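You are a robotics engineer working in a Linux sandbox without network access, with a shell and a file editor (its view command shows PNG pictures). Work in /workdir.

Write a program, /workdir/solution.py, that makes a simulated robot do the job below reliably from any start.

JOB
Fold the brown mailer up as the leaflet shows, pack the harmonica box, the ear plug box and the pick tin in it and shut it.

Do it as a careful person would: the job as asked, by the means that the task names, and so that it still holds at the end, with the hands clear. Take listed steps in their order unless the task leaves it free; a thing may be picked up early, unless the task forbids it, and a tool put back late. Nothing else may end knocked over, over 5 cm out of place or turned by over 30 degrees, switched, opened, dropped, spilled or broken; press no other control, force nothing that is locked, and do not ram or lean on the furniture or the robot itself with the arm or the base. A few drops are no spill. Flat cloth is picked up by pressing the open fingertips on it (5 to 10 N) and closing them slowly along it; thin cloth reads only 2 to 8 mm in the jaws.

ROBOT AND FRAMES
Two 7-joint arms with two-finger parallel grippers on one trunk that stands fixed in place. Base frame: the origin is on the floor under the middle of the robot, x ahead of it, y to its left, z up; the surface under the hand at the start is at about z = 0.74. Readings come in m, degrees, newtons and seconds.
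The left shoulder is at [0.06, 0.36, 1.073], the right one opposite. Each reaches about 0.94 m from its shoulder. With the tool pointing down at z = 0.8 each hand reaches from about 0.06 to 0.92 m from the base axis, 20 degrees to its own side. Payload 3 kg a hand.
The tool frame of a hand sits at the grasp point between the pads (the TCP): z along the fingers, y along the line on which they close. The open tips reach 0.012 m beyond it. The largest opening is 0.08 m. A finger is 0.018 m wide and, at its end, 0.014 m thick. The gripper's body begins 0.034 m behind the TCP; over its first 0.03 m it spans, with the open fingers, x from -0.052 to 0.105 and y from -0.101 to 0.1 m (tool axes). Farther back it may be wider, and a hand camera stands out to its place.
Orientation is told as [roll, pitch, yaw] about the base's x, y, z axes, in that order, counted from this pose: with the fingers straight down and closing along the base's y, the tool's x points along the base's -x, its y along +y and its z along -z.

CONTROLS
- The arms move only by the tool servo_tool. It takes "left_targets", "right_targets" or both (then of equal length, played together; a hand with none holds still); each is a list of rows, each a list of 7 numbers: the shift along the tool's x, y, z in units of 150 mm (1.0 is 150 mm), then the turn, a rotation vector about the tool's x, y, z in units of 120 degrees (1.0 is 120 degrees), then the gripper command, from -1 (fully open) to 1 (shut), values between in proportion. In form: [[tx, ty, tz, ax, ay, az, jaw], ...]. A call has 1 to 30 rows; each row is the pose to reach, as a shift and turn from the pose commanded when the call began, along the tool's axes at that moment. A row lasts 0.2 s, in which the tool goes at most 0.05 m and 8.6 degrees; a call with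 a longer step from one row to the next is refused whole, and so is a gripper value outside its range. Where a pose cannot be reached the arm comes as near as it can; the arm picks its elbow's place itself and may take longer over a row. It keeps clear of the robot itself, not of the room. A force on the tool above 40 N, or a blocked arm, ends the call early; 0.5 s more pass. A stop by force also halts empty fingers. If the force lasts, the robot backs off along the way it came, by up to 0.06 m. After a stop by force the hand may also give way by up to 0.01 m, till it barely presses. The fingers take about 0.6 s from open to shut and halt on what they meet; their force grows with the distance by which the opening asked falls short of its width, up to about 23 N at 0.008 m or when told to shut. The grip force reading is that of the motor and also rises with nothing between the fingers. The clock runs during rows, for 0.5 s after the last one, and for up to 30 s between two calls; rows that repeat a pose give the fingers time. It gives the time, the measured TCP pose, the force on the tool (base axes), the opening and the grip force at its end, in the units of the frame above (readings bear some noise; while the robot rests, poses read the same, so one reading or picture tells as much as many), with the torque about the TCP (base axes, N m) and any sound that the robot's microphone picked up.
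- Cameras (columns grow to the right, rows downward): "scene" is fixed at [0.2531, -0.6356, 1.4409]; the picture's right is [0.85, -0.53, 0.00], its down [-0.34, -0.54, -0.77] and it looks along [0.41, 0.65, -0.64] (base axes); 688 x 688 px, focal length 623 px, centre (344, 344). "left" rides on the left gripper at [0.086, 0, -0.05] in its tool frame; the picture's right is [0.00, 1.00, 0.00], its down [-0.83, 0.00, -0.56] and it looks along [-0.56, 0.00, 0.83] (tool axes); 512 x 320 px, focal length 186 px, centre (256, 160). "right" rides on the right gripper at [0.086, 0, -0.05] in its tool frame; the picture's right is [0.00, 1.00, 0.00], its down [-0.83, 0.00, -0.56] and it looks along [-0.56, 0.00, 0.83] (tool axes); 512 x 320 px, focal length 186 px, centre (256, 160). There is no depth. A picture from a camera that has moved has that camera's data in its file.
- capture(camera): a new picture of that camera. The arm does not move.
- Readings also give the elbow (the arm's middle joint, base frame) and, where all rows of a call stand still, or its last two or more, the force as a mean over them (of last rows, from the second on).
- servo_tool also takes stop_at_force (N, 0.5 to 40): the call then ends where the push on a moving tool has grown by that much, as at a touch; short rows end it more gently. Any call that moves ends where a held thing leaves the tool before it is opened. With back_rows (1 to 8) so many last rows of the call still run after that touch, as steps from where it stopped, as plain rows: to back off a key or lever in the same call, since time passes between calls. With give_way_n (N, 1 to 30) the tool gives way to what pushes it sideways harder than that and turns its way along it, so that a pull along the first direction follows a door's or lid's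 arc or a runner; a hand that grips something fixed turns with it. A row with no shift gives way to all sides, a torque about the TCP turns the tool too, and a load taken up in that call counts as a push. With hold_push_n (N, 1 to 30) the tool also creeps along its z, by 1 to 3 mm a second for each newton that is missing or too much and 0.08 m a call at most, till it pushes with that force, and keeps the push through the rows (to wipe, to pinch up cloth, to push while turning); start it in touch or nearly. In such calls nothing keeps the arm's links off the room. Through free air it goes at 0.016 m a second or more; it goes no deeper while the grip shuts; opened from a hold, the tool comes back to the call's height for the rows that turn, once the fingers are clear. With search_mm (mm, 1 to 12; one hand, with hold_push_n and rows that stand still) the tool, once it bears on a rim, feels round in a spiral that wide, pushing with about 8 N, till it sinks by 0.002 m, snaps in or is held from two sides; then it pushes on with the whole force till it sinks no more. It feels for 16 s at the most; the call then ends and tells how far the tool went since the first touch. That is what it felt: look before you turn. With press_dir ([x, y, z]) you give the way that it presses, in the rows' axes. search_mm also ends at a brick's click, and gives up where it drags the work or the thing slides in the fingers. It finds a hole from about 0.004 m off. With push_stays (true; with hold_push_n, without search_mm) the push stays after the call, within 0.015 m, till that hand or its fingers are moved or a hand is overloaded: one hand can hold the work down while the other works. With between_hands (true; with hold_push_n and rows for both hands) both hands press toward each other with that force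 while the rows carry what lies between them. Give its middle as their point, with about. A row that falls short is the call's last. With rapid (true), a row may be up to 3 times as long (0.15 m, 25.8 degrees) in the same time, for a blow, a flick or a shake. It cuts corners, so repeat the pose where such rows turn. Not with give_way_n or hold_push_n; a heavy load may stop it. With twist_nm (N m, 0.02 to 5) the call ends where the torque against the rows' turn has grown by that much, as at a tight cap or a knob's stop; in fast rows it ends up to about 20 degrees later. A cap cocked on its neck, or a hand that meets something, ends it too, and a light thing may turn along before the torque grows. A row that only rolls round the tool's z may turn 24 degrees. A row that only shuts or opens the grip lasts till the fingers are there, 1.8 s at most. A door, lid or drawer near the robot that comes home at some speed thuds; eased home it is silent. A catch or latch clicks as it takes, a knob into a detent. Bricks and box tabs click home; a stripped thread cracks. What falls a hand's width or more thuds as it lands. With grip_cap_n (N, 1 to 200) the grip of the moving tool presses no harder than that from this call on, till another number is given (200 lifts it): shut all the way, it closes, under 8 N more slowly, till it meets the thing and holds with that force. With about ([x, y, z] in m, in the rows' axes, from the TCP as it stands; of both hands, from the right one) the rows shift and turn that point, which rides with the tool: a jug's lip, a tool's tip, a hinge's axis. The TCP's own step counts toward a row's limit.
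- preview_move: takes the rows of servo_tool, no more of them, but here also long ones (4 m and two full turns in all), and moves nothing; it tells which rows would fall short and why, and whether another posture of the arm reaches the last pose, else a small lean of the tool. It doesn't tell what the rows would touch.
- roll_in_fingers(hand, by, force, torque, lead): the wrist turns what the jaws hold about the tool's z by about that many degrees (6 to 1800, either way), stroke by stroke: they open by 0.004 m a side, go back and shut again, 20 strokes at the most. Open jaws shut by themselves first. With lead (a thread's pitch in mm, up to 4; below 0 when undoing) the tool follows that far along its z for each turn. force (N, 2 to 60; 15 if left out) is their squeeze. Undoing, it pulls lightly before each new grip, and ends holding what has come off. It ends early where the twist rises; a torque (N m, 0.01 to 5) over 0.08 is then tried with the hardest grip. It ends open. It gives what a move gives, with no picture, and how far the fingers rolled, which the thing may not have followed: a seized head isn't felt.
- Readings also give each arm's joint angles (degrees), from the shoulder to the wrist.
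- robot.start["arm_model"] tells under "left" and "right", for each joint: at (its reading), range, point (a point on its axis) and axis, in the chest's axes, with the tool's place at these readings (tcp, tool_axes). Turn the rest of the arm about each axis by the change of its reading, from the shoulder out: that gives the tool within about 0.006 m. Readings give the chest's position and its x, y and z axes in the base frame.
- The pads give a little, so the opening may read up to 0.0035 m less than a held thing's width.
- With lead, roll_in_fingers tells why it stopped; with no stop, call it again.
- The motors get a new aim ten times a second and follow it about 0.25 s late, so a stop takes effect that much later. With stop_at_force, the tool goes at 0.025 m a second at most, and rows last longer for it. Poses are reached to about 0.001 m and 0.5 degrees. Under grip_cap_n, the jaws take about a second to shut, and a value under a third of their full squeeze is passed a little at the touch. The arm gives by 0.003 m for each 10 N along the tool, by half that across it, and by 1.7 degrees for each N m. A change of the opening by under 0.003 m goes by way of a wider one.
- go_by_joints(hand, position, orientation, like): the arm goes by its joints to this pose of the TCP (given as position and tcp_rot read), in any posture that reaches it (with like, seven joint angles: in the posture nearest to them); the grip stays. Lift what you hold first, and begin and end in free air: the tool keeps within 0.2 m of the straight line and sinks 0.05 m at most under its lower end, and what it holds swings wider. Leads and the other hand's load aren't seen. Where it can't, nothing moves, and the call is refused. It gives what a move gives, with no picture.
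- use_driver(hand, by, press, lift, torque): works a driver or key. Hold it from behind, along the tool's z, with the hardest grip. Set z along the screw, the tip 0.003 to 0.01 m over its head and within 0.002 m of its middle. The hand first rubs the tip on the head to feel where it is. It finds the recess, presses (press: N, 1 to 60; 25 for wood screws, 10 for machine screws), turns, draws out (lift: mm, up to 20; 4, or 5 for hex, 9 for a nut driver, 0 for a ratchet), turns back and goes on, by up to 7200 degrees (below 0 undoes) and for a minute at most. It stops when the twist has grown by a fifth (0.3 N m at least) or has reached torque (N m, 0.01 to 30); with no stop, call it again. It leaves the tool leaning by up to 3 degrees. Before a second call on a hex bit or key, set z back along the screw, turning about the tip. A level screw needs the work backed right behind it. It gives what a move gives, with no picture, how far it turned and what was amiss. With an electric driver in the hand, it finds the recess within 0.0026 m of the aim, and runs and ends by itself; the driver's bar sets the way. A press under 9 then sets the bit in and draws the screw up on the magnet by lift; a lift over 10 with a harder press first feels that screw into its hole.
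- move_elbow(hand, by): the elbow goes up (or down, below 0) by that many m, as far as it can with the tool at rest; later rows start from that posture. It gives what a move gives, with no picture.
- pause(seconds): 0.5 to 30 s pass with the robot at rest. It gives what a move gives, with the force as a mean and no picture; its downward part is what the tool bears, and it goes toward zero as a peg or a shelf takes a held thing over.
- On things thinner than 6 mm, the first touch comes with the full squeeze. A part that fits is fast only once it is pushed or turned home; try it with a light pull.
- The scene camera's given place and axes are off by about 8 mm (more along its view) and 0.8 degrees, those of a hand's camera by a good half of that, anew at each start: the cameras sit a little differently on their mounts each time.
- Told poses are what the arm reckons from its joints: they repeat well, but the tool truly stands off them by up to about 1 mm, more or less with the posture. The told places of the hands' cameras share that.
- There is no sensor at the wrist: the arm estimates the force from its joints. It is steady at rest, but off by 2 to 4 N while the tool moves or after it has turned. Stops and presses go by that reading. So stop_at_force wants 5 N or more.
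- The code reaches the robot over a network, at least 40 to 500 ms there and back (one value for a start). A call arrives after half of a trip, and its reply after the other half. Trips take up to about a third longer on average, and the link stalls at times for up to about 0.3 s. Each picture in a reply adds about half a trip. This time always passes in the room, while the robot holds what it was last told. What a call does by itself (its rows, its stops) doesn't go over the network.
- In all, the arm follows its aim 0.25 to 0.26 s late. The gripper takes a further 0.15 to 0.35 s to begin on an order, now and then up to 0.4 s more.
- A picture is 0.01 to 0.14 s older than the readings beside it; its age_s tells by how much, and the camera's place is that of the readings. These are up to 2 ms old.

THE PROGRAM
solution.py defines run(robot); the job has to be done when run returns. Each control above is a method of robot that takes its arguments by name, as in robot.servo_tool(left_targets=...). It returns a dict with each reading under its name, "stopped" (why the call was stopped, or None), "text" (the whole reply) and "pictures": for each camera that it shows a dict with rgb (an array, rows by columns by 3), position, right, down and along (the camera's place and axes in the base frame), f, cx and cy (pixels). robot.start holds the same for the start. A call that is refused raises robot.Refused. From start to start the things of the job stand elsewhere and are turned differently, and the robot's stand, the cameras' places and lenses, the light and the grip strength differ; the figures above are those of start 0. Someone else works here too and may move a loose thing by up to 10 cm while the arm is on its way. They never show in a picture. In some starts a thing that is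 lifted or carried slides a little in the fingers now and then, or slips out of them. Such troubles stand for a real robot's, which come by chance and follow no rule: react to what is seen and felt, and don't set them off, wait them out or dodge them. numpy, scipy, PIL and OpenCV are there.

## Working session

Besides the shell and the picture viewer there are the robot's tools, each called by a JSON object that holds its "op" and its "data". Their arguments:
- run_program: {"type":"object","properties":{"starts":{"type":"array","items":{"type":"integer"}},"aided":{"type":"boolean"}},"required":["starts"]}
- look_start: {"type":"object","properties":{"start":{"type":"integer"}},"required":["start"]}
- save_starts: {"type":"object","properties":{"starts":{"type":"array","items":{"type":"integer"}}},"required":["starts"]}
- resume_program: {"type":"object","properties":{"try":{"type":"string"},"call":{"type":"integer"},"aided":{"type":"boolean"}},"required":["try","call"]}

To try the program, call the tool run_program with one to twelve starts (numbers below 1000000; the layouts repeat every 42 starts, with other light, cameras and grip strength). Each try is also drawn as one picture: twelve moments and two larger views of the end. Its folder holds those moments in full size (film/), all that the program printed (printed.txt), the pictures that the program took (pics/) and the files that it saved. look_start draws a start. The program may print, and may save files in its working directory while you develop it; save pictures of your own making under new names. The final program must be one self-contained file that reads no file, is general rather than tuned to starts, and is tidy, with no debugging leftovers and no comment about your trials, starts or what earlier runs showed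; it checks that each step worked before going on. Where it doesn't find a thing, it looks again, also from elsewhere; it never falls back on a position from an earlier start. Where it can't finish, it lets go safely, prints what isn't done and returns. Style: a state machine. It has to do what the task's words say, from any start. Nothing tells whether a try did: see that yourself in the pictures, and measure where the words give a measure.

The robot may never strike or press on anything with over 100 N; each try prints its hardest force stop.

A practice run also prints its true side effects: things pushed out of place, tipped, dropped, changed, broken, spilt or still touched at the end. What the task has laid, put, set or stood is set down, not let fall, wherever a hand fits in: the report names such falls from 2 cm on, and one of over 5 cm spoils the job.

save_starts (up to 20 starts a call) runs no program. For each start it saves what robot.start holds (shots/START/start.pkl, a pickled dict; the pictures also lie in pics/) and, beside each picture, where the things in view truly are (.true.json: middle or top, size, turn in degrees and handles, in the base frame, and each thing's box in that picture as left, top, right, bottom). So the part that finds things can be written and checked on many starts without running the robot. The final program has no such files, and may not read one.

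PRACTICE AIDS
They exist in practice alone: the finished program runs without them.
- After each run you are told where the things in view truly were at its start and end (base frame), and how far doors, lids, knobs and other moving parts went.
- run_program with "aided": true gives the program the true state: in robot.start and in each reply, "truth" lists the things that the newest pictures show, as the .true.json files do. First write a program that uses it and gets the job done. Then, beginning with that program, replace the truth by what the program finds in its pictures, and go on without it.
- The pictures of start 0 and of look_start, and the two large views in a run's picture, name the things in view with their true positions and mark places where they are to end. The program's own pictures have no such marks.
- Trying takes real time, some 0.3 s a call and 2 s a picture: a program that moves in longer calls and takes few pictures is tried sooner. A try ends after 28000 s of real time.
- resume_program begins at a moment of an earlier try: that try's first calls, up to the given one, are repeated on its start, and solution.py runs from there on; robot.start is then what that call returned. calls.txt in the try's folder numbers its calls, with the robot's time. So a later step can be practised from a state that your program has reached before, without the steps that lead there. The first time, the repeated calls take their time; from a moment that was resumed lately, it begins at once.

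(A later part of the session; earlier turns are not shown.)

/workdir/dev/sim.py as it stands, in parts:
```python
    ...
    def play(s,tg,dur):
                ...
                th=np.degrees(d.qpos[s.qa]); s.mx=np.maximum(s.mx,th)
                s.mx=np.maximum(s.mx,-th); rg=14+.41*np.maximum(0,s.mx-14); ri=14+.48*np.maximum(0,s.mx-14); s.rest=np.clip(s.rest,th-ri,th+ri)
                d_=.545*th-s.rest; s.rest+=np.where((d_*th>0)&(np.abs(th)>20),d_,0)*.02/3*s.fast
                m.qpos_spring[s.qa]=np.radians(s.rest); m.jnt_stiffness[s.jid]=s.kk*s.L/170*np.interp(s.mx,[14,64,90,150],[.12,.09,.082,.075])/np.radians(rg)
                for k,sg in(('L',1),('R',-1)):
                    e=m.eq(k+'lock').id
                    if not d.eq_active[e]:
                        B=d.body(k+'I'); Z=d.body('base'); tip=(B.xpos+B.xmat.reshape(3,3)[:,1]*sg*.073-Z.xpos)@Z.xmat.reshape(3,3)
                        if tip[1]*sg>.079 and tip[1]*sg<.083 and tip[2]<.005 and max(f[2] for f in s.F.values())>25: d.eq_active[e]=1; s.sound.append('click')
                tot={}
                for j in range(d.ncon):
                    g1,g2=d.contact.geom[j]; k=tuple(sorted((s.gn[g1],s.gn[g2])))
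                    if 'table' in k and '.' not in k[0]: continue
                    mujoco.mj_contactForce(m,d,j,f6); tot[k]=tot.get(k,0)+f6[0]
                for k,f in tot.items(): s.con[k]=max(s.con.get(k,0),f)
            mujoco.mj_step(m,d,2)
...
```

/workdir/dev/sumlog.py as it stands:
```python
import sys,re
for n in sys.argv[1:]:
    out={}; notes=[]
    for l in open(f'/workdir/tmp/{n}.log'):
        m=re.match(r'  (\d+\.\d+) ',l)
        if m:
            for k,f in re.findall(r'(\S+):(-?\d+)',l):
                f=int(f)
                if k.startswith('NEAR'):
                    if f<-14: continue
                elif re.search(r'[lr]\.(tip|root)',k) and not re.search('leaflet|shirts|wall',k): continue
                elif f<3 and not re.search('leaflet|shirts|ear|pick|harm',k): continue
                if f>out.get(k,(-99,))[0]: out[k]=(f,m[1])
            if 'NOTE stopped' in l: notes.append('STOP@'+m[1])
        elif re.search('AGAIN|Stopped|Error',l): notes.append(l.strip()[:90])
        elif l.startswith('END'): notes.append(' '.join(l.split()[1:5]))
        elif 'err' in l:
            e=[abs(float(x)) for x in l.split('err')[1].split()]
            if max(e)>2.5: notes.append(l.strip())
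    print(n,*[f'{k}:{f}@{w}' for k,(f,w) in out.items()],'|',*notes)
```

```bash
cd /workdir && grep -E "^  1[34]\." tmp/10.log | cut -c1-220; cat dev/m055.py | cut -c1-250
```

```text
  13.1 #74 t=195 L-2 r3[-0 -1 10]  | 474 259 3 0
  13.2 #75 t=198 L-2 r3[-1 -1 10] TF=4 | 474 260 4 0 RW~r.body:1 LID~r.body:1 TF~l.rootp:1
  13.3 #76 t=200 L-2 r3[-0 -1 10] TF=1 | 474 260 3 0 TF~l.rootp:1 RW~r.body:1
  13.4 #77 t=203 L-2 r3[-1 -1 10] BW=86
  14.1 #80 t=204 l-2 R3[-1 -1 10] 
  14.2 #81 t=205 l-2 R3[-1 -1 10] 
  14.3 #82 t=205 L-2 r3[-1 -0 10] 
  14.4 #83 t=207 L-2 r3[-1 -0 10] 
  14.5 #84 t=209 l-2 R3 FW=80 BW=90 RO=9 | 475 253 5 14
  14.6 #85 t=210 L-2 r3  | 475 249 5 12 LI~l.rootm:4
  14.7 #86 t=213 l-2 R3[-0 -4 8] FW=87 LO=8 LT=10 LI=11 RO=0 | 475 257 3 0 LI~l.rootm:2 LI~l.tipm:3 RW~r.body:1
  14.8 #87 t=217 L34 r3[-1 -1 8] BW=86 LBE=89 LO=86 LT=5 LI=5 | 474 260 3 0 LI~l.rootm:24
  14.9 #88 t=217 l34 R3[-1 -1 8] FW=90 LI~l.tipm:1
  14.10 #91 t=222 L34 r3 LFE=90 LO=90 LT=105 LI=15 | 475 260 3 0 LI~l.tipm:4 RW~r.body:0
  14.11 #92 t=226 L20 r3 LI=59 LI~l.tipm:4 RW~r.body:0 NEAR-body/blk:-15
  14.12 #93 t=229 L9 r3 LBE=106 LO=86 LT=96 LI=88 RO=4 | 475 261 3 4 RW~r.body:1 NEAR-body/blk:-19
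  14.13 #94 t=231 L15 r3 LFE=96 RFE=83 RBE=79 | 475 259 3 2
  14.14 #95 t=232 L15 r3 RO=-0 | 475 257 3 0 LFE~l.tipm:6
  14.15 #96 t=233 L9 r3 LFE=90 | 475 255 3 1 RW~r.body:1
  14.16 #97 t=234 L9[-2 -5 11] r2  | 476 254 3 0 RW~r.body:1 LT~l.body:23
  14.17 #98 t=234 L9[1 -5 18] r2  | 477 253 3 0 RW~r.body:1 LT~l.body:48
  14.18 #99 t=235 L9[-0 -5 23] r2  | 478 252 3 0 LT~l.body:44 RW~r.body:1
  14.19 #100 t=236 L9[1 -6 27] r2  LT~l.body:51 RW~r.body:1
  14.20 #101 t=238 L30 r3 LBE=91 LO=46 LT=92 LI=91 | 475 250 3 0 LT~l.body:45 RW~r.body:1 NEAR-body/blk:-20
  14.21 #102 t=240 l30 R50 FW=68 BW=89 LFE=87 | 477 250 4 0 NEAR-body/blk:-15
  14.22 #103 t=243 L40 r50  NEAR-body/blk:-15
  14.23 #104 t=246 l40 R60 
PIV={'FW':(-49,0),'BW':(49,0),'LO':(0,88.2),'LT':(0,161.3),'LI':(0,168.1),'RO':(0,-88.2),'RT':(0,-161.3),'RI':(0,-168.1)}
def frame(A):
    T={t['name']:t for t in A.last['truth']}; P=[];Q=[]
    for k,v in SH.items():
        t=T.get('brown mailer '+k)
        if t and v in PIV and 'pivot' in t and t['pivot'][2]<.745 and not (v[1]=='I' and t['now']>5): P.append(complex(*PIV[v])); Q.append(complex(*t['pivot'][:2])*1000)
    if len(P)<3:
        c=np.array(A.T['brown mailer']['centre'])*1000; c[2]=740
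        return c,rz(A.T['brown mailer']['yaw']+90)
    P,Q=np.array(P),np.array(Q); r=((Q-Q.mean())*(P-P.mean()).conj()).sum(); r/=abs(r); c=Q.mean()-r*P.mean()
    return np.array([c.real,c.imag,740]),rz(np.degrees(np.angle(r)))
def side(s,lean,cam=1): return rx(-s*lean)@rz(90*s*cam)@R0
def tips(gap): return np.array([(x,f*(gap/2+y),12.) for f in (1,-1) for x in(-8.7,8.7) for y in(0,13.5)])
def unit(a): return np.array([cosd(a),sind(a)])
def hand(sd): return 'left' if sd>0 else 'right'
def span(a,b,step): return np.linspace(a,b,2+int(abs(b-a)/step))
STAGES=['look0','front','place','back1','back2','back3','ears_r','ears_l','nudge','wall_l','wall_r','wing_r','wing_l','lid_back','turn','pack','close']
class Job:
    def __init__(s,robot):
        s.A=A=Arms(Rec(robot)); s.robot=robot
        if 'brown mailer' in A.T: s.locate()
    def locate(s):
        A=s.A; T={}
        for c in ('right','left','scene'):
            A.snap(c); T.update({t['name']:t for t in A.last['truth']})
        A.last['truth']=list(T.values()); s.c,s.M=frame(A); log(A,'loc','')
    def peek(s): k=s.c,s.M; s.locate(); s.c,s.M=k
    def ang(s,n): return s.A.T['brown mailer '+{v:k for k,v in SH.items()}[n]]['now']
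    def way(s,p,R,at=(0,0,12),gap=None,**k):
        return Way(s.c+s.M@(np.array(p,float)-R@np.array(at,float)),s.M@R,gap,**k)
    def low(s,p,R,gap,**k):
        dz=(tips(gap)@R.T)[:,2].min()-(R@[0,0,12.])[2]
        return s.way((p[0],p[1],p[2]-dz),R,gap=gap,**k)
    def by(s,h,d,**k): return Way(s.A.p[h]+s.M@np.array(d,float),**k)
    def up(s,h,dz=130): s.A.go(h,s.by(h,(0,0,10),v=5),s.by(h,(0,0,dz),v=30),free=True)
    def lag(s,h): return s.M.T@(s.A.meas(h)[0]-s.A.p[h])
    def park(s,sd,R=None): s.A.go(hand(sd),s.way((-70 if sd<0 else 10,sd*240,190),side(sd,15,-1) if R is None else R),free=True)
    def look(s,h='left',p=(-60,80,170)):
        Rd=ry(30)@R0; s.A.go(h,Way(campose(s.c+s.M@p,Rd),Rd),free=True); s.A.snap(h); s.locate(); print(angs(s.A,True))
    def look0(s): s.A.swing_to('right',Way([450,-150,1020],rz(90)@R0),[-48, -45, 70, 139, 45, 68, -96]); s.look()
    def fw(s,sd,a,r=0,gap=None,tilt=None,dz=0,phi=0,**k):
        y,lean,r0=s.gs; R=ry((a if tilt is None else tilt)-90)@side(sd,lean,-1); H=np.array([49,0,1.5]); r+=r0
        p=np.array([-49-r*cosd(a),sd*y,1.5+r*sind(a)+dz])
        return s.way(H+ry(phi)@(p-H),ry(phi)@R,gap=gap,**k)
    def carry(s,sd,*goals):
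        W=[]; a=np.degrees(np.arctan2(s.M[1,0],s.M[0,0])); q=np.array([*s.c[:2],a])
        for g in goals:
            for u in np.linspace(0,1,2+int(max(np.linalg.norm((g-q)[:2])/12,abs(g[2]-q[2])/3)))[1:]:
                v=q+(g-q)*u; s.c=np.array([*v[:2],s.c[2]]); s.M=rz(v[2]); W.append(s.fw(sd,s.f,dz=1))
            q=np.array(g,float)
        s.A.go(hand(sd),*W,s.fw(sd,s.f)); log(s.A,'carried',hand(sd)[0]); s.locate()
    def place(s):
        s.A.go('left',s.way((0,300,200),rz(-120)@R0),free=True)
        s.off=np.array(s.A.T.get('folded blue baby shirt',{'centre':[.545,-.295]})['centre'][:2])*1000-[545,-295]
        s.carry(-1,np.array([*(s.off+[492,260]),0]))
    def hold(s,h,x,y,R,gap,z=3,depth=8,via=None):
        s.A.go(h,s.low((x,y,z+110) if via is None else via,R,gap),s.low((x,y,z+8),R,gap,v=25),free=True)
        w=s.low((x,y,z-depth),R,gap,v=1.5); w.p[0]-=depth*.25
        s.A.go(h,s.low((x,y,z+1.5),R,gap,v=3),w); log(s.A,'hold',h[0])
    def front(s,itf=4,top=120):
        A=s.A; h='right'
        s.hold('left',18,48,ry(20)@rz(-179)@R0,50)
        R=side(-1,22,-1); at=(-np.sign(R[2,0])*8.7,np.sign(R[0,1])*12.8,12)
        y=-15; P=lambda x,z,**k:s.way((-49-x,y,z),R,at=at,gap=0,**k)
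        L=73.4; z=1.3
        A.go(h,s.way((-135,-190,130),R,gap=0),s.way((-135,-100,50),R),P(L+9,30),P(L+9,6,v=15),free=True)
        A.go(h,P(L+7,3.5,v=3),P(L+3,z,v=1),P(L-itf,z,v=1)); log(A,'touch')
        r=L-itf; y+=s.lag(h)[1]
        arc=lambda a,r,dz=0,**k:P(r*cosd(a)+1.5*sind(a),dz+1.5+r*sind(a)-1.5*cosd(a),**k)
        A.go(h,*[arc(a,r-a/25,z) for a in np.linspace(0,36,16)]); log(A,'lift')
        A.go(h,arc(36,L+8,z,v=5),P(L+9,20,v=10),free=True); y=-80; s.locate()
        A.go(h,P(L+9,20),P(L+7,3,v=6),P(L-5,3,v=2),*[P((L-3)*cosd(a+12),3+(L-3)*(sind(a+12)-sind(12))) for a in np.linspace(0,33,10)]); log(A,'lift2')
        A.go(h,arc(55,L,-14,v=5),arc(70,L,-16,v=6),*[arc(a,56,v=7) for a in np.linspace(90,top,5)]); A.pause(4); log(A,'over')
        A.go(h,*[arc(a,58,v=10) for a in np.linspace(top,90,4)],P(70,60,v=10),P(70,100,v=20),free=True); log(A,'rel'); s.locate()
        s.grip(-1,least=62); s.up('left'); s.locate()
    def grip(s,sd,gs=(64,22,48),least=87):
        s.gs=gs; A=s.A; h=hand(sd); s.locate(); a=s.ang('FW'); s.f=t=max(min(a,87),least)
        w=s.fw(sd,a,0,50,t,v=15)
        A.go(h,Way(w.p-w.R[:,2]*60,w.R,50),w,free=True)
        A.go(h,s.fw(sd,a,0,22,t,rows=2),s.fw(sd,t,0,12,v=6,rows=3),s.fw(sd,t,0,0,rows=2)); log(A,'grip',h[0]); s.locate()
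    def ungrip(s,sd):
        s.A.go(hand(sd),Way(gap=50,rows=3),s.fw(sd,s.f,60,v=15),free=True)
    def swing(s,sd,a,dz=-5):
        s.A.go(hand(sd),*[s.fw(sd,a,dz=dz,v=6) for a in span(s.f,a,6)]); s.f=a; log(s.A,f'fw{a}',hand(sd)[0])
    def roll(s,o,sd,t,pivot=135,**k):
        w=s.fw(o,s.f); H=s.c+s.M@[0,-sd*pivot,0]; Q=s.M@rx(sd*t)@s.M.T
        return Way(H+Q@(w.p-H),Q@w.R,w=3,**k)
    def back1(s,top=66):
        A=s.A
        s.hold('left',98,62,ry(20)@rx(-18)@rz(-179)@R0,0,depth=6)
        f=lambda p:s.f-p*.48
        A.go('right',*[s.fw(-1,f(p),phi=p,v=8) for p in span(0,top,6)]); A.pause(5); log(A,'swung')
        A.go('right',*[s.fw(-1,f(p),phi=p,v=10) for p in span(top,38,6)]); log(A,'eased')
        A.go('left',s.by('left',(0,0,10),v=5),s.by('left',(0,20,90),v=30),s.by('left',(-40,200,150)),free=True)
        A.go('right',*[s.fw(-1,f(p),phi=p,v=10 if p>3 else 3) for p in span(38,0,6)]); log(A,'down'); s.locate()
    def back2(s,top=142):
        A=s.A; h='left'
        R=rz(8)@side(1,55,1); b=s.ang('BW')
        P=lambda b,y=55,n=22,r=195,**k:s.way((49+r*cosd(b)+n*sind(b),y,1.5+r*sind(b)-n*cosd(b)),R,gap=0,**k)
        A.go(h,s.way((150,220,150),R,gap=0),P(b,130,20),P(b,85,34,v=15),P(b,55,34,v=10),P(b+3,v=10),P(45,v=15),free=True); b=45; log(A,'under')
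        s.ungrip(-1)
        s.locate(); s.hold('right',0,-182,side(-1,20,-1),56,depth=9); s.locate()
        for b0,b1 in ((b,60),(60,90),(90,top)):
            A.go(h,*[P(b,r=np.interp(b,[30,90],[195,183]),v=20) for b in span(b0,b1,8)]); log(A,f'b{b1}')
        A.pause(3); A.go(h,*[P(b,r=183,v=30) for b in span(top,66,10)],P(66,200,r=183),free=True); log(A,'rel')
    def back3(s,top=157):
        A=s.A; h='left'; s.locate(); Y=rz(-172)@R0
        def P(b,lean,r=58,**k): return s.way((49+r*cosd(b)+1.5*sind(b),20,1.5+r*sind(b)-1.5*cosd(b)),ry(lean)@Y,at=(-8.7,0,12),gap=0,**k)
        A.go(h,s.way((170,240,190),rz(-40)@R0),s.way((190,200,150),ry(10)@Y),s.way((180,20,62),ry(15)@Y),free=True); log(A,'behind')
        A.go(h,P(90,20,v=20),P(110,20,v=10),P(135,5,v=8)); log(A,'b135')
        A.go(h,*[P(b,0,v=3) for b in span(140,top,6)]); A.pause(7); log(A,'over')
        A.go(h,P(135,0,v=8),P(110,15,v=12),P(90,20,v=12),s.way((150,20,80),ry(15)@Y,v=15),s.way((160,240,190),rz(-120)@R0),free=True); log(A,'rel')
    def back_ear(s,sd,top,wing=False):
        A=s.A; h=hand(sd); R=side(sd,75,1); s.locate(); sg=np.sign(R[0,1])
        z,yh,rr=(125,77.2,[52,46,38]) if wing else (43,84.8,[37,33,27]); back=z/np.tan(np.radians(s.ang('BW')))
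        def Q(x,y,g,dz=0,**k): return s.way((x,sd*y,z+dz),R,at=(0,sg*g/2,12),gap=g,**k)
        def P(e,**k):
            rho=np.interp(e,[0,90,150],rr); xh=49+back*np.interp(e,[60,100],[0,.7])
            return Q(xh-rho*sind(e)-np.interp(e,[85,110],[0,13.5]),yh+rho*cosd(e),np.interp(e,[0,65],[64,0]),**k)
        x0=49+1.2*back+(12 if wing else 30); y0=yh+rr[0]
        A.go(h,s.way((-40,sd*220,190),side(sd,15,-1)),s.way((-30,sd*220,190),side(sd,15,1)),Q(30,190,64,60),Q(x0,y0+35,64,v=25),Q(x0,y0-5,64,v=10),free=True); log(A,'behind',h[0])
        for a,b in ((0,60),(60,120),(120,top)):
            A.go(h,*[P(e,v=8) for e in span(a,b,12)]); log(A,f'e{b}',h[0])
        A.pause(8 if wing else 5); A.go(h,*[P(e,v=10) for e in span(top,95,15)],Q(0,125,0,v=12),Q(-10,200,0,60),free=True); log(A,'rel',h[0])
    def front_ear(s,sd,top=124,lean=20):
        A=s.A; h=hand(sd); R=side(sd,lean,-1); s.locate()
        P=lambda e,rho=33,z=42,**k:s.way((-49+rho*sind(e),sd*(84.8+rho*cosd(e)),z),R,gap=0,**k)
        A.go(h,P(-55,45,110),P(-55,45,v=20),free=True)
        for a,b in ((-30,60),(60,100),(100,top)):
            A.go(h,*[P(e,v=8) for e in np.linspace(a,b,5)]); log(A,f'ear{b}',h[0])
        A.pause(6); A.go(h,P(100,v=8),P(70,v=8),P(40,v=8),P(30,40,110,v=20),free=True); log(A,'rel',h[0])
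    def swap(s,sd,gs=(57,32,54)):
        old=s.gs; f=s.f; s.park(sd); s.grip(sd,gs); s.gs,s.f,g=old,f,s.f; s.ungrip(-sd); s.gs,s.f=gs,g
    def ears_r(s):
        s.park(1); s.grip(1); s.up('right',110); s.swing(1,87); s.front_ear(-1,120); s.back_ear(-1,155)
    def ears_l(s):
        s.swap(-1); s.swing(-1,87); s.front_ear(1,120); s.back_ear(1,155)
    def nudge(s):
        A=s.A; h='left'; s.locate(); b=68; R=side(1,60,1)
        P=lambda b,y=55,n=22,r=183,**k:s.way((49+r*cosd(b)+n*sind(b),y,1.5+r*sind(b)-n*cosd(b)),R,gap=0,**k)
        A.go(h,P(b,200,35),P(b,n=35,v=25),free=True)
        A.go(h,*[P(b,v=12) for b in span(b,93,8)]); log(A,'pushed')
        A.go(h,P(88,v=3),P(80,v=15),P(80,200),free=True); log(A,'rel'); s.park(1,R0)
    def wall(s,sd,x=0,pivot=135):
        A=s.A; h=hand(sd); o=hand(-sd); s.locate(); s.tx=x
        def L(q,gap=0,**k): return s.way((x,sd*q[0],q[1]),rx(-sd*28)@R0,at=(0,-sd*(gap/2+13.5 if gap else 12.8),12),gap=gap,**k)
        A.go(h,L((262,150)),L((262,32),v=25),free=True)
        w=s.fw(-sd,s.f); H=s.c+s.M@[0,-sd*pivot,0]
        T=lambda t,**k:Way(H+s.M@rx(sd*t)@s.M.T@(w.p-H),s.M@rx(sd*t)@s.M.T@w.R,**k)
        A.go(o,T(0),T(16,w=3)); log(A,'raised')
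        A.go(h,L((218,32),v=10)); log(A,'under')
        A.go(o,T(0,w=3),s.fw(-sd,s.f,dz=-5,v=2)); log(A,'lowered')
        A.go(h,*[L((88.2+151*cosd(a)-9,151*sind(a)-18),g,v=10) for a,g in ((28,0),(36,0),(45,10),(55,20),(65,34),(75,34),(86,34))]); log(A,'upright',h[0])
        s.swing(-sd,90); s.locate()
        LT=lambda b,r:np.array([88.2,74.6])+r*unit(90+b)+1.5*unit(b)
        A.go(h,L((94,108),34,v=8),*[L(LT(b,33),34,v=4) for b in span(0,100,14)]); log(A,'rolled',h[0])
        A.go(h,*[s.top(sd,z,g,l,v=3,w=4,rows=3) for z,l,g in ((55,22,34),(50,14,32),(44,6,30),(38,0,28),(38,0,20))]); log(A,'down',h[0])
        A.go(h,*[s.top(sd,z,g,rows=4) for z,g in ((41,15),(44,12),(47,9),(50,6))],Way(gap=0,rows=2)); log(A,'wedge',h[0])
        A.go(h,s.top(sd,44,0,v=3),s.top(sd,44,13,rows=3)); log(A,'loose',h[0])
    def top(s,sd,z,g,lean=0,**k): return s.way((s.tx,sd*89.7,z),rx(-sd*lean)@R0,at=(0,sd*max(g,9)/2,12),gap=g,**k)
    def press(s,sd):
        A=s.A; h=hand(sd)
        A.go(h,s.top(sd,31,0,v=4,rows=3),grip_cap_n=200); log(A,'pinch',h[0])
        for z in (26,23,21,19.5):
            rep=A.go(h,s.top(sd,z,0,v=1.5)); log(A,f'z{z}',h[0])
            if 'click' in rep['text']: break
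        A.go(h,s.top(sd,29,0,v=3)); log(A,'locked',h[0])
    def untop(s,sd): s.A.go(hand(sd),Way(gap=30,rows=3),s.top(sd,110,30,v=20),free=True)
    def lock(s,sd): s.A.go(hand(sd),s.top(sd,35,13,v=3)); s.press(sd); s.untop(sd)
    def wall_l(s): s.wall(1,-8); s.lock(1)
    def wall_r(s): s.swing(-1,87); s.swap(1,(50,35,55)); s.swing(1,87); s.park(-1,R0); s.wall(-1,-8,pivot=90); s.lock(-1)
    def wing(s,sd,gap=17):
        A=s.A; h=hand(sd); R=side(sd,80,-1); s.locate(); sg=-np.sign(R[0,1]); z=127
        def Q(x,y,dz=0,**k): return s.way((x,sd*y,z+dz),R,at=(0,sg*40,12),gap=80,**k)
        def P(e,**k):
            rho=np.interp(e,[0,90,150],[50,46,38])
            return Q(np.interp(e,[80,130],[48,56])-rho*sind(e)+np.interp(e,[80,100],[13.5,0]),77.2+rho*cosd(e),**k)
        A.go(h,s.way((20,sd*200,170),side(sd,40,-1),gap=80),Q(88,170),Q(88,127,v=15),free=True); log(A,'behind',h[0]); s.peek()
        for a,b in ((0,60),(60,125)):
            A.go(h,*[P(e,v=12) for e in span(a,b,12)]); log(A,f'e{b}',h[0])
        A.go(h,*[s.way((46,sd*y,z),R,gap=g,rows=2) for y,g in ((52,60),(46,40),(43,28),(43,gap))]); log(A,'pinched',h[0]); A.pause(8); s.peek()
        A.go(h,Way(gap=80,rows=2),s.way((15,sd*43,z),R,v=12),s.way((15,sd*150,z),R,v=25),free=True); log(A,'rel',h[0]); s.peek()
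    def wing_r(s): s.swing(1,87); s.wing(-1)
    def wing_l(s): s.swap(-1,(28,3,52)); s.swing(-1,87); s.wing(1)
    def lid_back(s,top=-120):
        A=s.A; h='left'; s.locate(); H=np.array([49,1.5])+73.1*unit(86)
        def P(l,al=90,r=49,gap=None,**k):
            p=H+94.5*unit(90+l)+r*unit(al); return s.way((p[0],36,p[1]),ry(90-al)@side(1,24,-1),gap=gap,**k)
        A.go(h,s.way((0,240,260),side(1,15,0)),s.way((50,160,290),side(1,22,-1),gap=70),P(0,r=100),P(0,v=20),free=True)
        A.go(h,P(0,gap=0,rows=2)); log(A,'flap')
        for a,b in ((0,-45),(-45,-90),(-90,top)): A.go(h,*[P(l,v=15) for l in span(a,b,9)]); log(A,f'l{b}')
        A.pause(6); log(A,'tilt')
        A.go(h,*[P(l,v=15) for l in span(top,-80,9)]); A.go(h,P(-80,gap=50,rows=2),P(-80,r=130,v=20),s.way((140,250,220),side(1,22,-1)),free=True); log(A,'rel')
    def turn(s): s.carry(-1,np.array([*(s.off+[510,200]),85])); s.ungrip(-1); s.A.go('right',s.by('right',(-60,0,90)),free=True)
    def item(s,name,x,y,long_x,base,grab=9):
        A=s.A; h='right'; t=A.T[name]; L,W,Ht={'harmonica box':(106,32,22),'ear plug box':(68,48,18),'pick tin':(61,37,17)}[name]
        c=np.array(t['centre'])*1000; yw=(t['yaw']+45)%180-45; R=rz(yw)@R0
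        T=lambda z,g=None,**k:Way([c[0],c[1],740+z+12],R,g,**k)
        if L<70 and c[0]-s.off[0]+102*abs(sind(yw))>700:
            R=rz(yw-90 if yw>45 else yw+90)@R0
            A.go(h,T(150,80),T(Ht+12),T(Ht-grab,v=8),free=True); A.go(h,T(Ht-grab,0,rows=2),T(Ht,v=5)); c=c+[-60,10,0]; R=rz(90)@R0
            A.go(h,T(Ht),T(Ht-grab,v=4),Way(gap=80,rows=2),T(100)); R=R0
        A.go(h,T(150,W+22),free=True); s.peek(); c=np.array(A.T[name]['centre'])*1000
        A.go(h,T(Ht+12),T(Ht-grab,v=8),free=True); A.go(h,T(Ht-grab,0,rows=2),T(Ht,v=5),T(150)); A.pause(1); print(A.force(h)); log(A,'picked','r')
        Rp=R0 if long_x else rz(-90)@R0; z=max(32,base+Ht-grab+1) if long_x else 42
        A.go(h,s.way((x,y,150),Rp),free=True); s.locate(); A.go(h,s.way((x,y,95),Rp),s.way((x,y,z),Rp,v=10)); log(A,'in','r')
        A.go(h,Way(gap=W+7,rows=3),s.way((x,y,60),Rp,v=10),s.way((x,y,150),Rp),free=True); s.peek()
        print(name,f0(s.M.T@(np.array(A.T[name]['centre'])*1000-s.c)))
    def pack(s):
        s.item('ear plug box',4,21,True,3); s.item('pick tin',4,-28,True,3); s.item('harmonica box',-8,0,False,21)
    def touch(s,p,n,R,gap,**k):
        n=np.array(n,float); d=((tips(gap)-[0,0,12])@R.T@n).min()
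        return s.way(np.array(p)-d*n,R,gap=gap,**k)
    def close(s):
        A=s.A; s.locate(); H=np.array([48,74.6]); xz=lambda v,y=0:np.array([v[0],y,v[1]])
        Lp=lambda l,lean=65,r=76,n=0,**k:s.touch(xz(H+r*unit(90+l)+(1.5+n)*unit(l),15),xz(unit(l)),ry(lean)@R0,60,**k)
        Rr=ry(-80)@rz(180)@R0
        Rp=lambda x,z,**k:s.touch((x,-15,z),(-1,0,0),Rr,60,**k)
        Fp=lambda l,ps,r=38,n=0,**k:s.touch(xz(H+94.5*unit(90+l)+r*unit(270-ps)+(1.5+n)*unit(180-ps),-15),xz(unit(180-ps)),Rr,60,**k)
        A.move(left=[s.way((200,0,220),ry(20)@R0),Lp(-97,75,160),Lp(-97,75,86,v=15)],right=[s.way((-150,0,150),ry(-20)@rz(90)@R0),Rp(-90,100),Rp(-41,92,v=15)],free=True); A.go('right',Rp(-41,84,v=4),Rp(-41,77.5,v=1.5),Rp(-37,77.5,v=1.5)); log(A,'read
        for a,b in ((-97,-45),(-45,0),(0,22),(22,38)): A.go('left',*[Lp(l,np.interp(l,[-40,30],[75,65]),np.interp(l,[-70,-30],[86,76]),v=12) for l in span(a,b,8)]); log(A,f'l{b}'); s.peek()
        A.pause(3); A.go('right',Rp(-38,85,v=3),Rp(-100,88,v=20),Rp(-100,150),Fp(38,88,50,v=20),*[Fp(38,p,np.interp(p,[5,75],[34,50]),v=8) for p in span(75,5,12)]); log(A,'tucked'); s.peek()
        ls=span(38,61,3); A.move(left=[Lp(l) for l in ls],right=[Fp(l,5,np.interp(l,[40,61],[34,24])) for l in ls]); log(A,'entered')
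        A.go('right',Rp(-70,100,v=10),Rp(-130,130),free=True); log(A,'left'); s.peek()
        A.go('left',*[Lp(l,np.interp(l,[61,75],[65,20]),v=4) for l in span(61,86,4)]); log(A,'l86')
        for n in (0,-3,-6): A.go('left',Lp(90,20,n=n,v=1.5)); log(A,f'n{n}','l'); s.peek()
        A.pause(6); A.go('left',Lp(90,20,n=10,v=3),Lp(90,20,r=20,n=100),free=True); log(A,'done'); A.pause(3); s.peek(); print(angs(A,True))
def run(robot):
    J=Job(robot); A=J.A; ST={}
    if STATE:
        import base64; d=pickle.loads(base64.b64decode(STATE)); A.p,A.R,A.gap=d['arms']; J.__dict__.update(d['job'])
    exec(EXTRA)
    for n in STAGES[STAGES.index(FROM):STAGES.index(TO)+1]:
        ST[n]=pickle.dumps(dict(n=A.n,arms=(A.p,A.R,A.gap),job={k:v for k,v in J.__dict__.items() if k not in('A','robot')})); pickle.dump(ST,open('state.pkl','wb'))
        print('--',n,A.n); getattr(J,n)()
STATE=EXTRA=''
```

```bash
cd /workdir && sed -i 's/if tip\[1\]\*sg>.079 and tip\[1\]\*sg<.083 and tip\[2\]<.005 and max(f\[2\] for f in s.F.values())>25/if tip[1]*sg>.074 and tip[1]*sg<.088 and tip[2]<.007 and max(f[2] for f in s.F.values())>14/' dev/sim.py && time python3 dev/vsim.py 10 14: > tmp/10.log 2>&1; python3 dev/sumlog.py 10; grep -E "^--|meas|AGAIN|Stopped|Error|END|thing|loc" tmp/10.log | cut -c1-120 | tail -70
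```

```text
10 LT~l.body:38@14.17 RT~r.body:8@15.21 RW~r.body:47@16.6 LT~l.cam:3@16.5 LW~l.body:6@16.5 LID~l.body:14@16.5 | loc #56 q=0.39/319 moved 0 -1 1 err 0.9 -4.8 1.3 AGAIN fold the right wing False loc #60 q=0.44/327 moved -0 0 -0 err 0.8 -4.1 1.1 loc #67 q=0.50/312 moved 0 -1 0 err 0.7 -4.9 1.5 FW=82 BW=91 LID=89 TF=90
-- 14 roll in the left wall #0
  loc #11 q=0.51/645 moved -0 1 -0 err -0.3 0.6 -0.1
  meas LO=87 (47/69) true 86
-- 15 roll in the right wall #20
  loc #24 q=0.53/457 moved 0 -8 0 err -0.4 0.5 0.0
  meas FW=87 (55/75) true 87
  loc #37 q=0.41/514 moved -0 -2 -0 err 0.0 0.1 -0.0
  meas RO=87 (44/74) true 87
-- 16 fold the right wing #45
  loc #49 q=0.47/500 moved 1 0 0 err 0.2 0.1 0.2
  loc #56 q=0.39/319 moved 0 -1 1 err 0.9 -4.8 1.3
  meas RW=51 (30/72) true 51
  AGAIN fold the right wing False
-- 16 fold the right wing #56
  loc #60 q=0.44/327 moved -0 0 -0 err 0.8 -4.1 1.1
  loc #67 q=0.50/312 moved 0 -1 0 err 0.7 -4.9 1.5
  meas RW=98 (25/69) true 92
-- 17 fold the left wing #67
  loc #71 q=0.53/479 moved -1 5 -1 err -0.3 -0.1 0.2
  meas FW=86 (86/130) true 87
  loc #77 q=0.49/582 moved -1 1 0 err -0.4 0.4 0.1
  loc #84 q=0.43/440 moved 0 -1 -0 err -0.2 0.4 -0.0
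  meas LW=97 (40/64) true 93
-- 18 open the lid #84
  loc #93 q=0.51/731 moved 0 1 0 err -0.3 0.4 0.1
  meas LID=-74 (16/35) true -69
-- 19 turn the box #93
  loc #96 q=0.49/523 moved -0 -0 -0 err -0.7 0.1 -0.2
-- 20 pack the ear plug box #98
  thing ear plug box 429 -113 112 true 429 -114 749 112 0
  thing ear plug box 429 -113 112 true 429 -114 749 112 0
  thing ear plug box 429 -114 112 true 429 -114 749 112 0
  loc #110 q=0.45/724 moved 1 0 0 err 0.2 0.5 -0.0
  thing ear plug box 489 206 85 true 489 205 856 85 0
  thing ear plug box 490 206 85 true 490 206 752 85 0
-- 21 pack the pick tin #114
  thing pick tin 625 -45 159 true 625 -46 748 -22 0
  thing pick tin 625 -46 158 true 625 -46 748 -22 0
  thing pick tin 625 -46 158 true 625 -46 748 -22 0
  loc #126 q=0.46/734 moved -0 -0 -0 err -0.2 0.3 -0.0
  thing pick tin 539 200 85 true 539 202 856 85 5
  thing pick tin 540 203 84 true 539 202 751 83 0
-- 22 pack the harmonica box #130
  thing harmonica box 626 -136 27 true 626 -137 751 -153 0
  thing harmonica box 627 -137 27 true 626 -137 751 -153 0
  thing harmonica box 627 -137 27 true 626 -137 751 -153 0
  loc #142 q=0.38/662 moved 1 -1 0 err 0.9 -0.2 0.0
  thing harmonica box 510 194 175 true 509 194 854 175 0
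  thing harmonica box 511 192 175 true 510 192 772 175 0
-- 23 shut the lid #146
  loc #148 q=0.49/705 moved -0 -0 -0 err 0.7 -0.2 -0.0
  loc #162 q=0.50/691 moved -2 -4 -0 err 0.1 -0.3 -0.0
  meas LID=90 (46/80) true 89
END FW=82 BW=91 LID=89 TF=90 LFE=89 LBE=96 LW=90 LO=46 LT=101 LI=82 RFE=89 RBE=89 RW=90 RO=90 RT=83 RI=96
real	0m58.316s
user	0m57.490s
sys	0m0.114s
```

```bash
cd /workdir && ls runs | tail -4; ls runs/*055*; ls runs/*055*/* | head -30; for d in runs/*055*/*/; do echo $d; grep -A40 "^-- close" $d/log.txt | cut -c1-200; done 2>/dev/null | head -70
```

```text
053_start29
054_start10
054_start29
055_start10
calls.txt
film
film.png
log.txt
pics
printed.txt
rec.pkl
solution.py
state.pkl
runs/055_start10/calls.txt
runs/055_start10/film.png
runs/055_start10/log.txt
runs/055_start10/printed.txt
runs/055_start10/rec.pkl
runs/055_start10/solution.py
runs/055_start10/state.pkl

runs/055_start10/film:
00_0s.png
01_52s.png
02_105s.png
03_225s.png
04_353s.png
05_412s.png
06_466s.png
07_494s.png
08_515s.png
09_552s.png
10_572s.png
11_587s.png

runs/055_start10/pics:
245_right.json
245_right.png
246_left.json
246_left.png
247_scene.json
247_scene.png
249_right.json
runs/055_start10/film/
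runs/055_start10/pics/
```

```bash
cd /workdir && grep -A40 "^-- close" runs/055_start10/log.txt | cut -c1-220; ls v | head -50
```

```text
-- close 117
120 loc t=528 ::  | 510 200 741 y85 t0  
124 ready t=545 L e[0.4 -0.1 0.1] F[-3 2 -1] w60 R e[-0.1 -0.2 3.9] F[-3 -3 6] w60 :: FW=90 | 510 200 741 y85 t0  
125 l-45 t=548 L e[0.3 -0.0 -0.2] F[-4 3 -1] w60 R e[0.0 0.3 3.9] F[-3 -2 6] w60 :: BW=87 LID=-40 | 510 200 741 y85 t0  
128 loc t=548 ::  | 510 200 741 y85 t0  
129 l0 t=550 L e[-0.3 -0.4 -0.2] F[0 4 -1] w60 R e[0.1 0.7 3.9] F[-2 -0 4] w60 :: BW=91 LID=-1 | 510 200 742 y85 t0  
132 loc t=550 ::  | 510 200 741 y85 t0  
133 l22 t=551 L e[-0.1 0.3 0.3] F[-4 2 0] w60 R e[0.0 0.8 3.9] F[-2 -0 5] w60 :: LID=21 | 510 200 741 y85 t0  
136 loc t=551 ::  | 510 200 741 y85 t0  
137 l38 t=553 L e[0.2 -0.3 0.2] F[-3 5 -1] w60 R e[0.0 0.6 3.9] F[-3 -0 5] w60 :: LID=37 | 510 200 742 y85 t0  
140 loc t=553 ::  | 510 200 742 y85 t0  
142 tucked t=562 L e[0.8 1.3 0.9] F[-2 7 2] w60 R e[0.1 -1.1 -0.4] F[-2 -2 -6] w60 :: LID=35 TF=134 | 510 200 741 y85 t0  
145 loc t=562 ::  | 510 200 741 y85 t0  
146 entered t=565 L e[0.5 1.3 0.7] F[-2 7 4] w60 R e[-0.2 -1.6 -0.8] F[0 -4 -7] w60 :: LID=58 TF=111 | 510 199 741 y85 t0  
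147 left t=567 L e[-0.1 0.0 -0.1] F[-4 4 1] w60 R e[-0.2 0.4 0.1] F[-0 2 -3] w60 :: FW=82 TF=103 | 510 198 742 y85 t0  
150 loc t=567 ::  | 510 198 741 y85 t0  
151 l86 t=570 L e[0.1 0.2 0.3] F[-1 2 2] w60 R e[-0.1 -0.0 -0.3] F[-2 1 -4] w60 :: LID=84 TF=93 | 509 195 741 y85 t0  
152 n0 t=572 L e[0.1 0.1 0.1] F[-1 2 3] w60 :: LID=89 TF=90 | 509 195 741 y85 t0  
155 loc t=572 ::  | 509 195 741 y85 t0  
156 n-3 t=573 L e[0.1 0.3 0.6] F[-2 2 4] w60 :: LID=91 TF=88 | 509 195 741 y85 t0  
159 loc t=573 ::  | 509 195 741 y85 t0  
160 n-6 t=574 L e[0.1 0.5 2.9] F[-4 2 10] w60 ::  | 509 195 741 y85 t0  
163 loc t=574 ::  | 509 195 741 y85 t0  
165 done t=583 L e[-0.4 0.1 0.4] F[-1 1 0] w60 R e[-0.1 0.1 -0.2] F[-1 -1 -4] w60 :: LID=86 TF=92 | 509 195 741 y85 t0  
169 loc t=587 ::  | 509 195 741 y85 t0  
FW=81 BW=91 LID=86 TF=92 LFE=89 RFE=89 LO=90 LT=84 LI=96 RO=90 RT=83 RI=96 LW=94 RW=94 | 509 195 741 y85 t0
a.png
b.png
```

View /workdir/runs/055_start10/film.png

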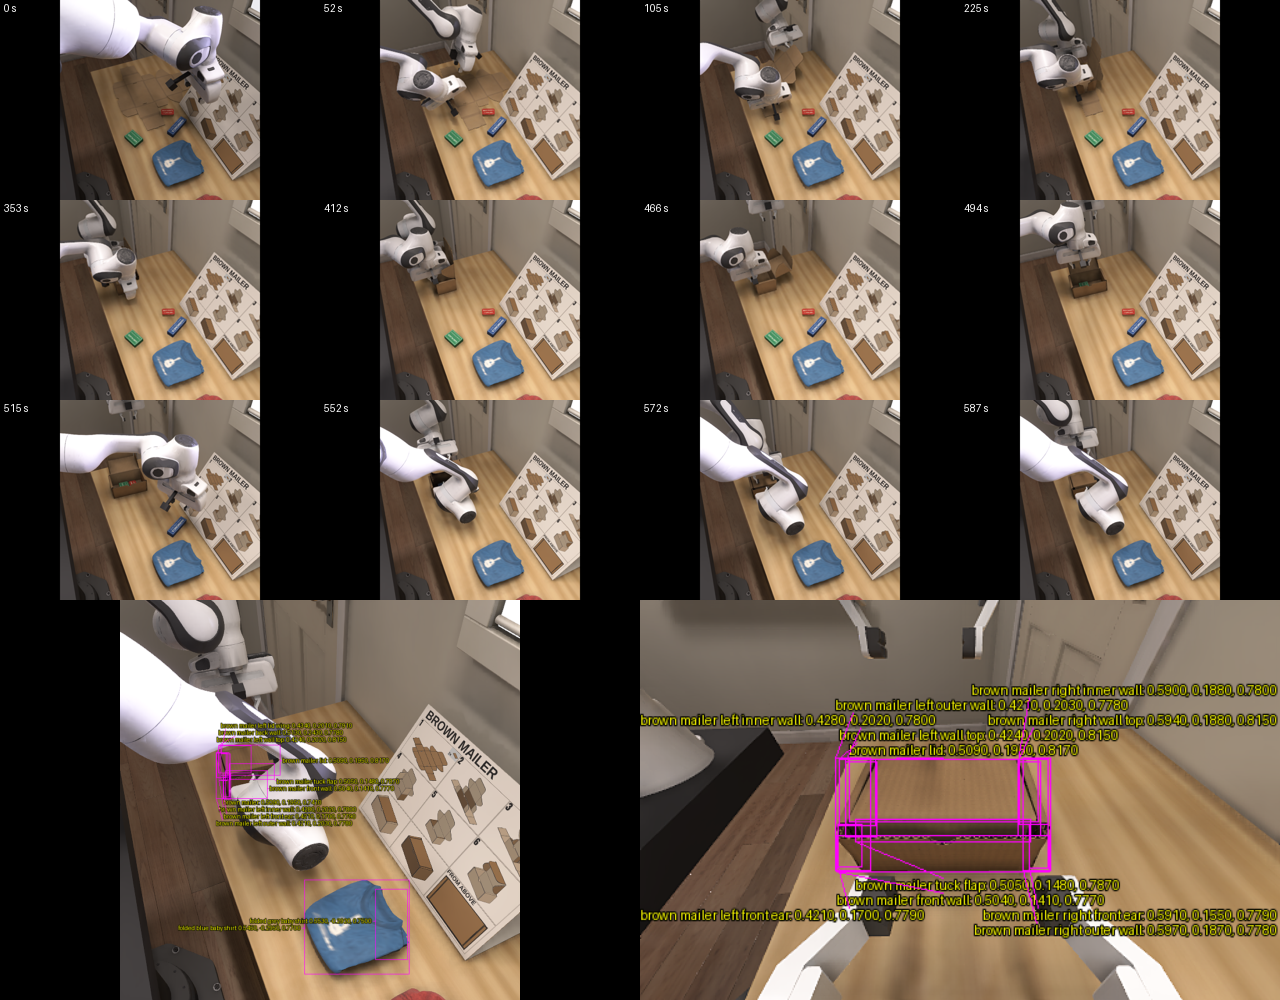

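```bash
cd /workdir && for r in 055_start10 054_start10 054_start29; do echo $r; awk '/^-- wall_r/{p=1} p' runs/$r/log.txt | grep -E "^--|FW=" | sed -E 's/ [LR] e\[[^]]*\] F\[[^]]*\] w[0-9-]+//g' | cut -c1-120 | head -40; done; grep -E "^--|FW=|TF=" runs/055_start10/log.txt | sed -E 's/ [LR] e\[[^]]*\] F\[[^]]*\] w[0-9-]+//g' | cut -c1-120 | head -30
```

```text
055_start10
054_start10
-- wall_r
169 fw87 t=318 :: FW=87 LI=97 | 493 258 742 y-2 t0  
190 fw90 t=348 :: FW=90 RFE=89 | 495 260 741 y-1 t0  
-- wing_r
215 e120 t=397 :: FW=86 LID=-1 RW=117 | 499 262 743 y0 t1  
-- wing_l
-- lid_back
-- turn
-- pack
-- close
325 l38 t=569 :: FW=88 LID=21 LT=85 RT=86 RI=94 | 512 202 749 y84 t9  
FW=88 BW=91 LID=4 TF=71 LFE=89 RFE=89 LT=85 RO=90 RT=94 RI=85 LW=85 RW=82 | 502 114 741 y84 t0
054_start29
-- wall_r
169 fw87 t=328 :: FW=86 LI=98 | 486 262 742 y-1 t0  
190 fw90 t=357 :: FW=90 | 487 263 741 y-1 t0  
-- wing_r
214 e120 t=403 :: FW=86 LID=-1 RW=115 | 490 266 742 y0 t0  
-- wing_l
-- lid_back
-- turn
-- pack
-- close
327 l38 t=592 :: FW=88 LID=20 RT=96 RI=84 | 513 201 750 y84 t10  
FW=89 BW=91 LID=3 TF=71 LFE=89 RFE=89 LT=82 RO=90 RT=95 RI=85 LW=85 RW=80 | 506 113 741 y84 t0
3 loc t=377 :: FW=90 LFE=89 LBE=89 RFE=89 LO=90 LT=83 LI=96 RO=90 RT=82 RI=97 | 497 260 742 y-1 t0  
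-- wing_r 3
13 e125 t=388 :: FW=88 RW=128 | 497 261 743 y-1 t1  
-- wing_l 22
-- lid_back 51
58 l-45 t=450 :: BW=81 LID=-31 TF=40 | 498 261 741 y-1 t0  
59 l-90 t=452 :: BW=83 LID=-81 TF=89 | 497 261 741 y-1 t0  
60 l-120 t=454 :: BW=85 LID=-113 TF=119 | 497 261 741 y-1 t0  
-- turn 63
-- pack 69
73 loc t=479 :: TF=69 | 510 200 741 y85 t0  
-- close 117
124 ready t=545 :: FW=90 | 510 200 741 y85 t0  
142 tucked t=562 :: LID=35 TF=134 | 510 200 741 y85 t0  
146 entered t=565 :: LID=58 TF=111 | 510 199 741 y85 t0  
147 left t=567 :: FW=82 TF=103 | 510 198 742 y85 t0  
151 l86 t=570 :: LID=84 TF=93 | 509 195 741 y85 t0  
152 n0 t=572 :: LID=89 TF=90 | 509 195 741 y85 t0  
156 n-3 t=573 :: LID=91 TF=88 | 509 195 741 y85 t0  
165 done t=583 :: LID=86 TF=92 | 509 195 741 y85 t0  
FW=81 BW=91 LID=86 TF=92 LFE=89 RFE=89 LO=90 LT=84 LI=96 RO=90 RT=83 RI=96 LW=94 RW=94 | 509 195 741 y85 t0
```

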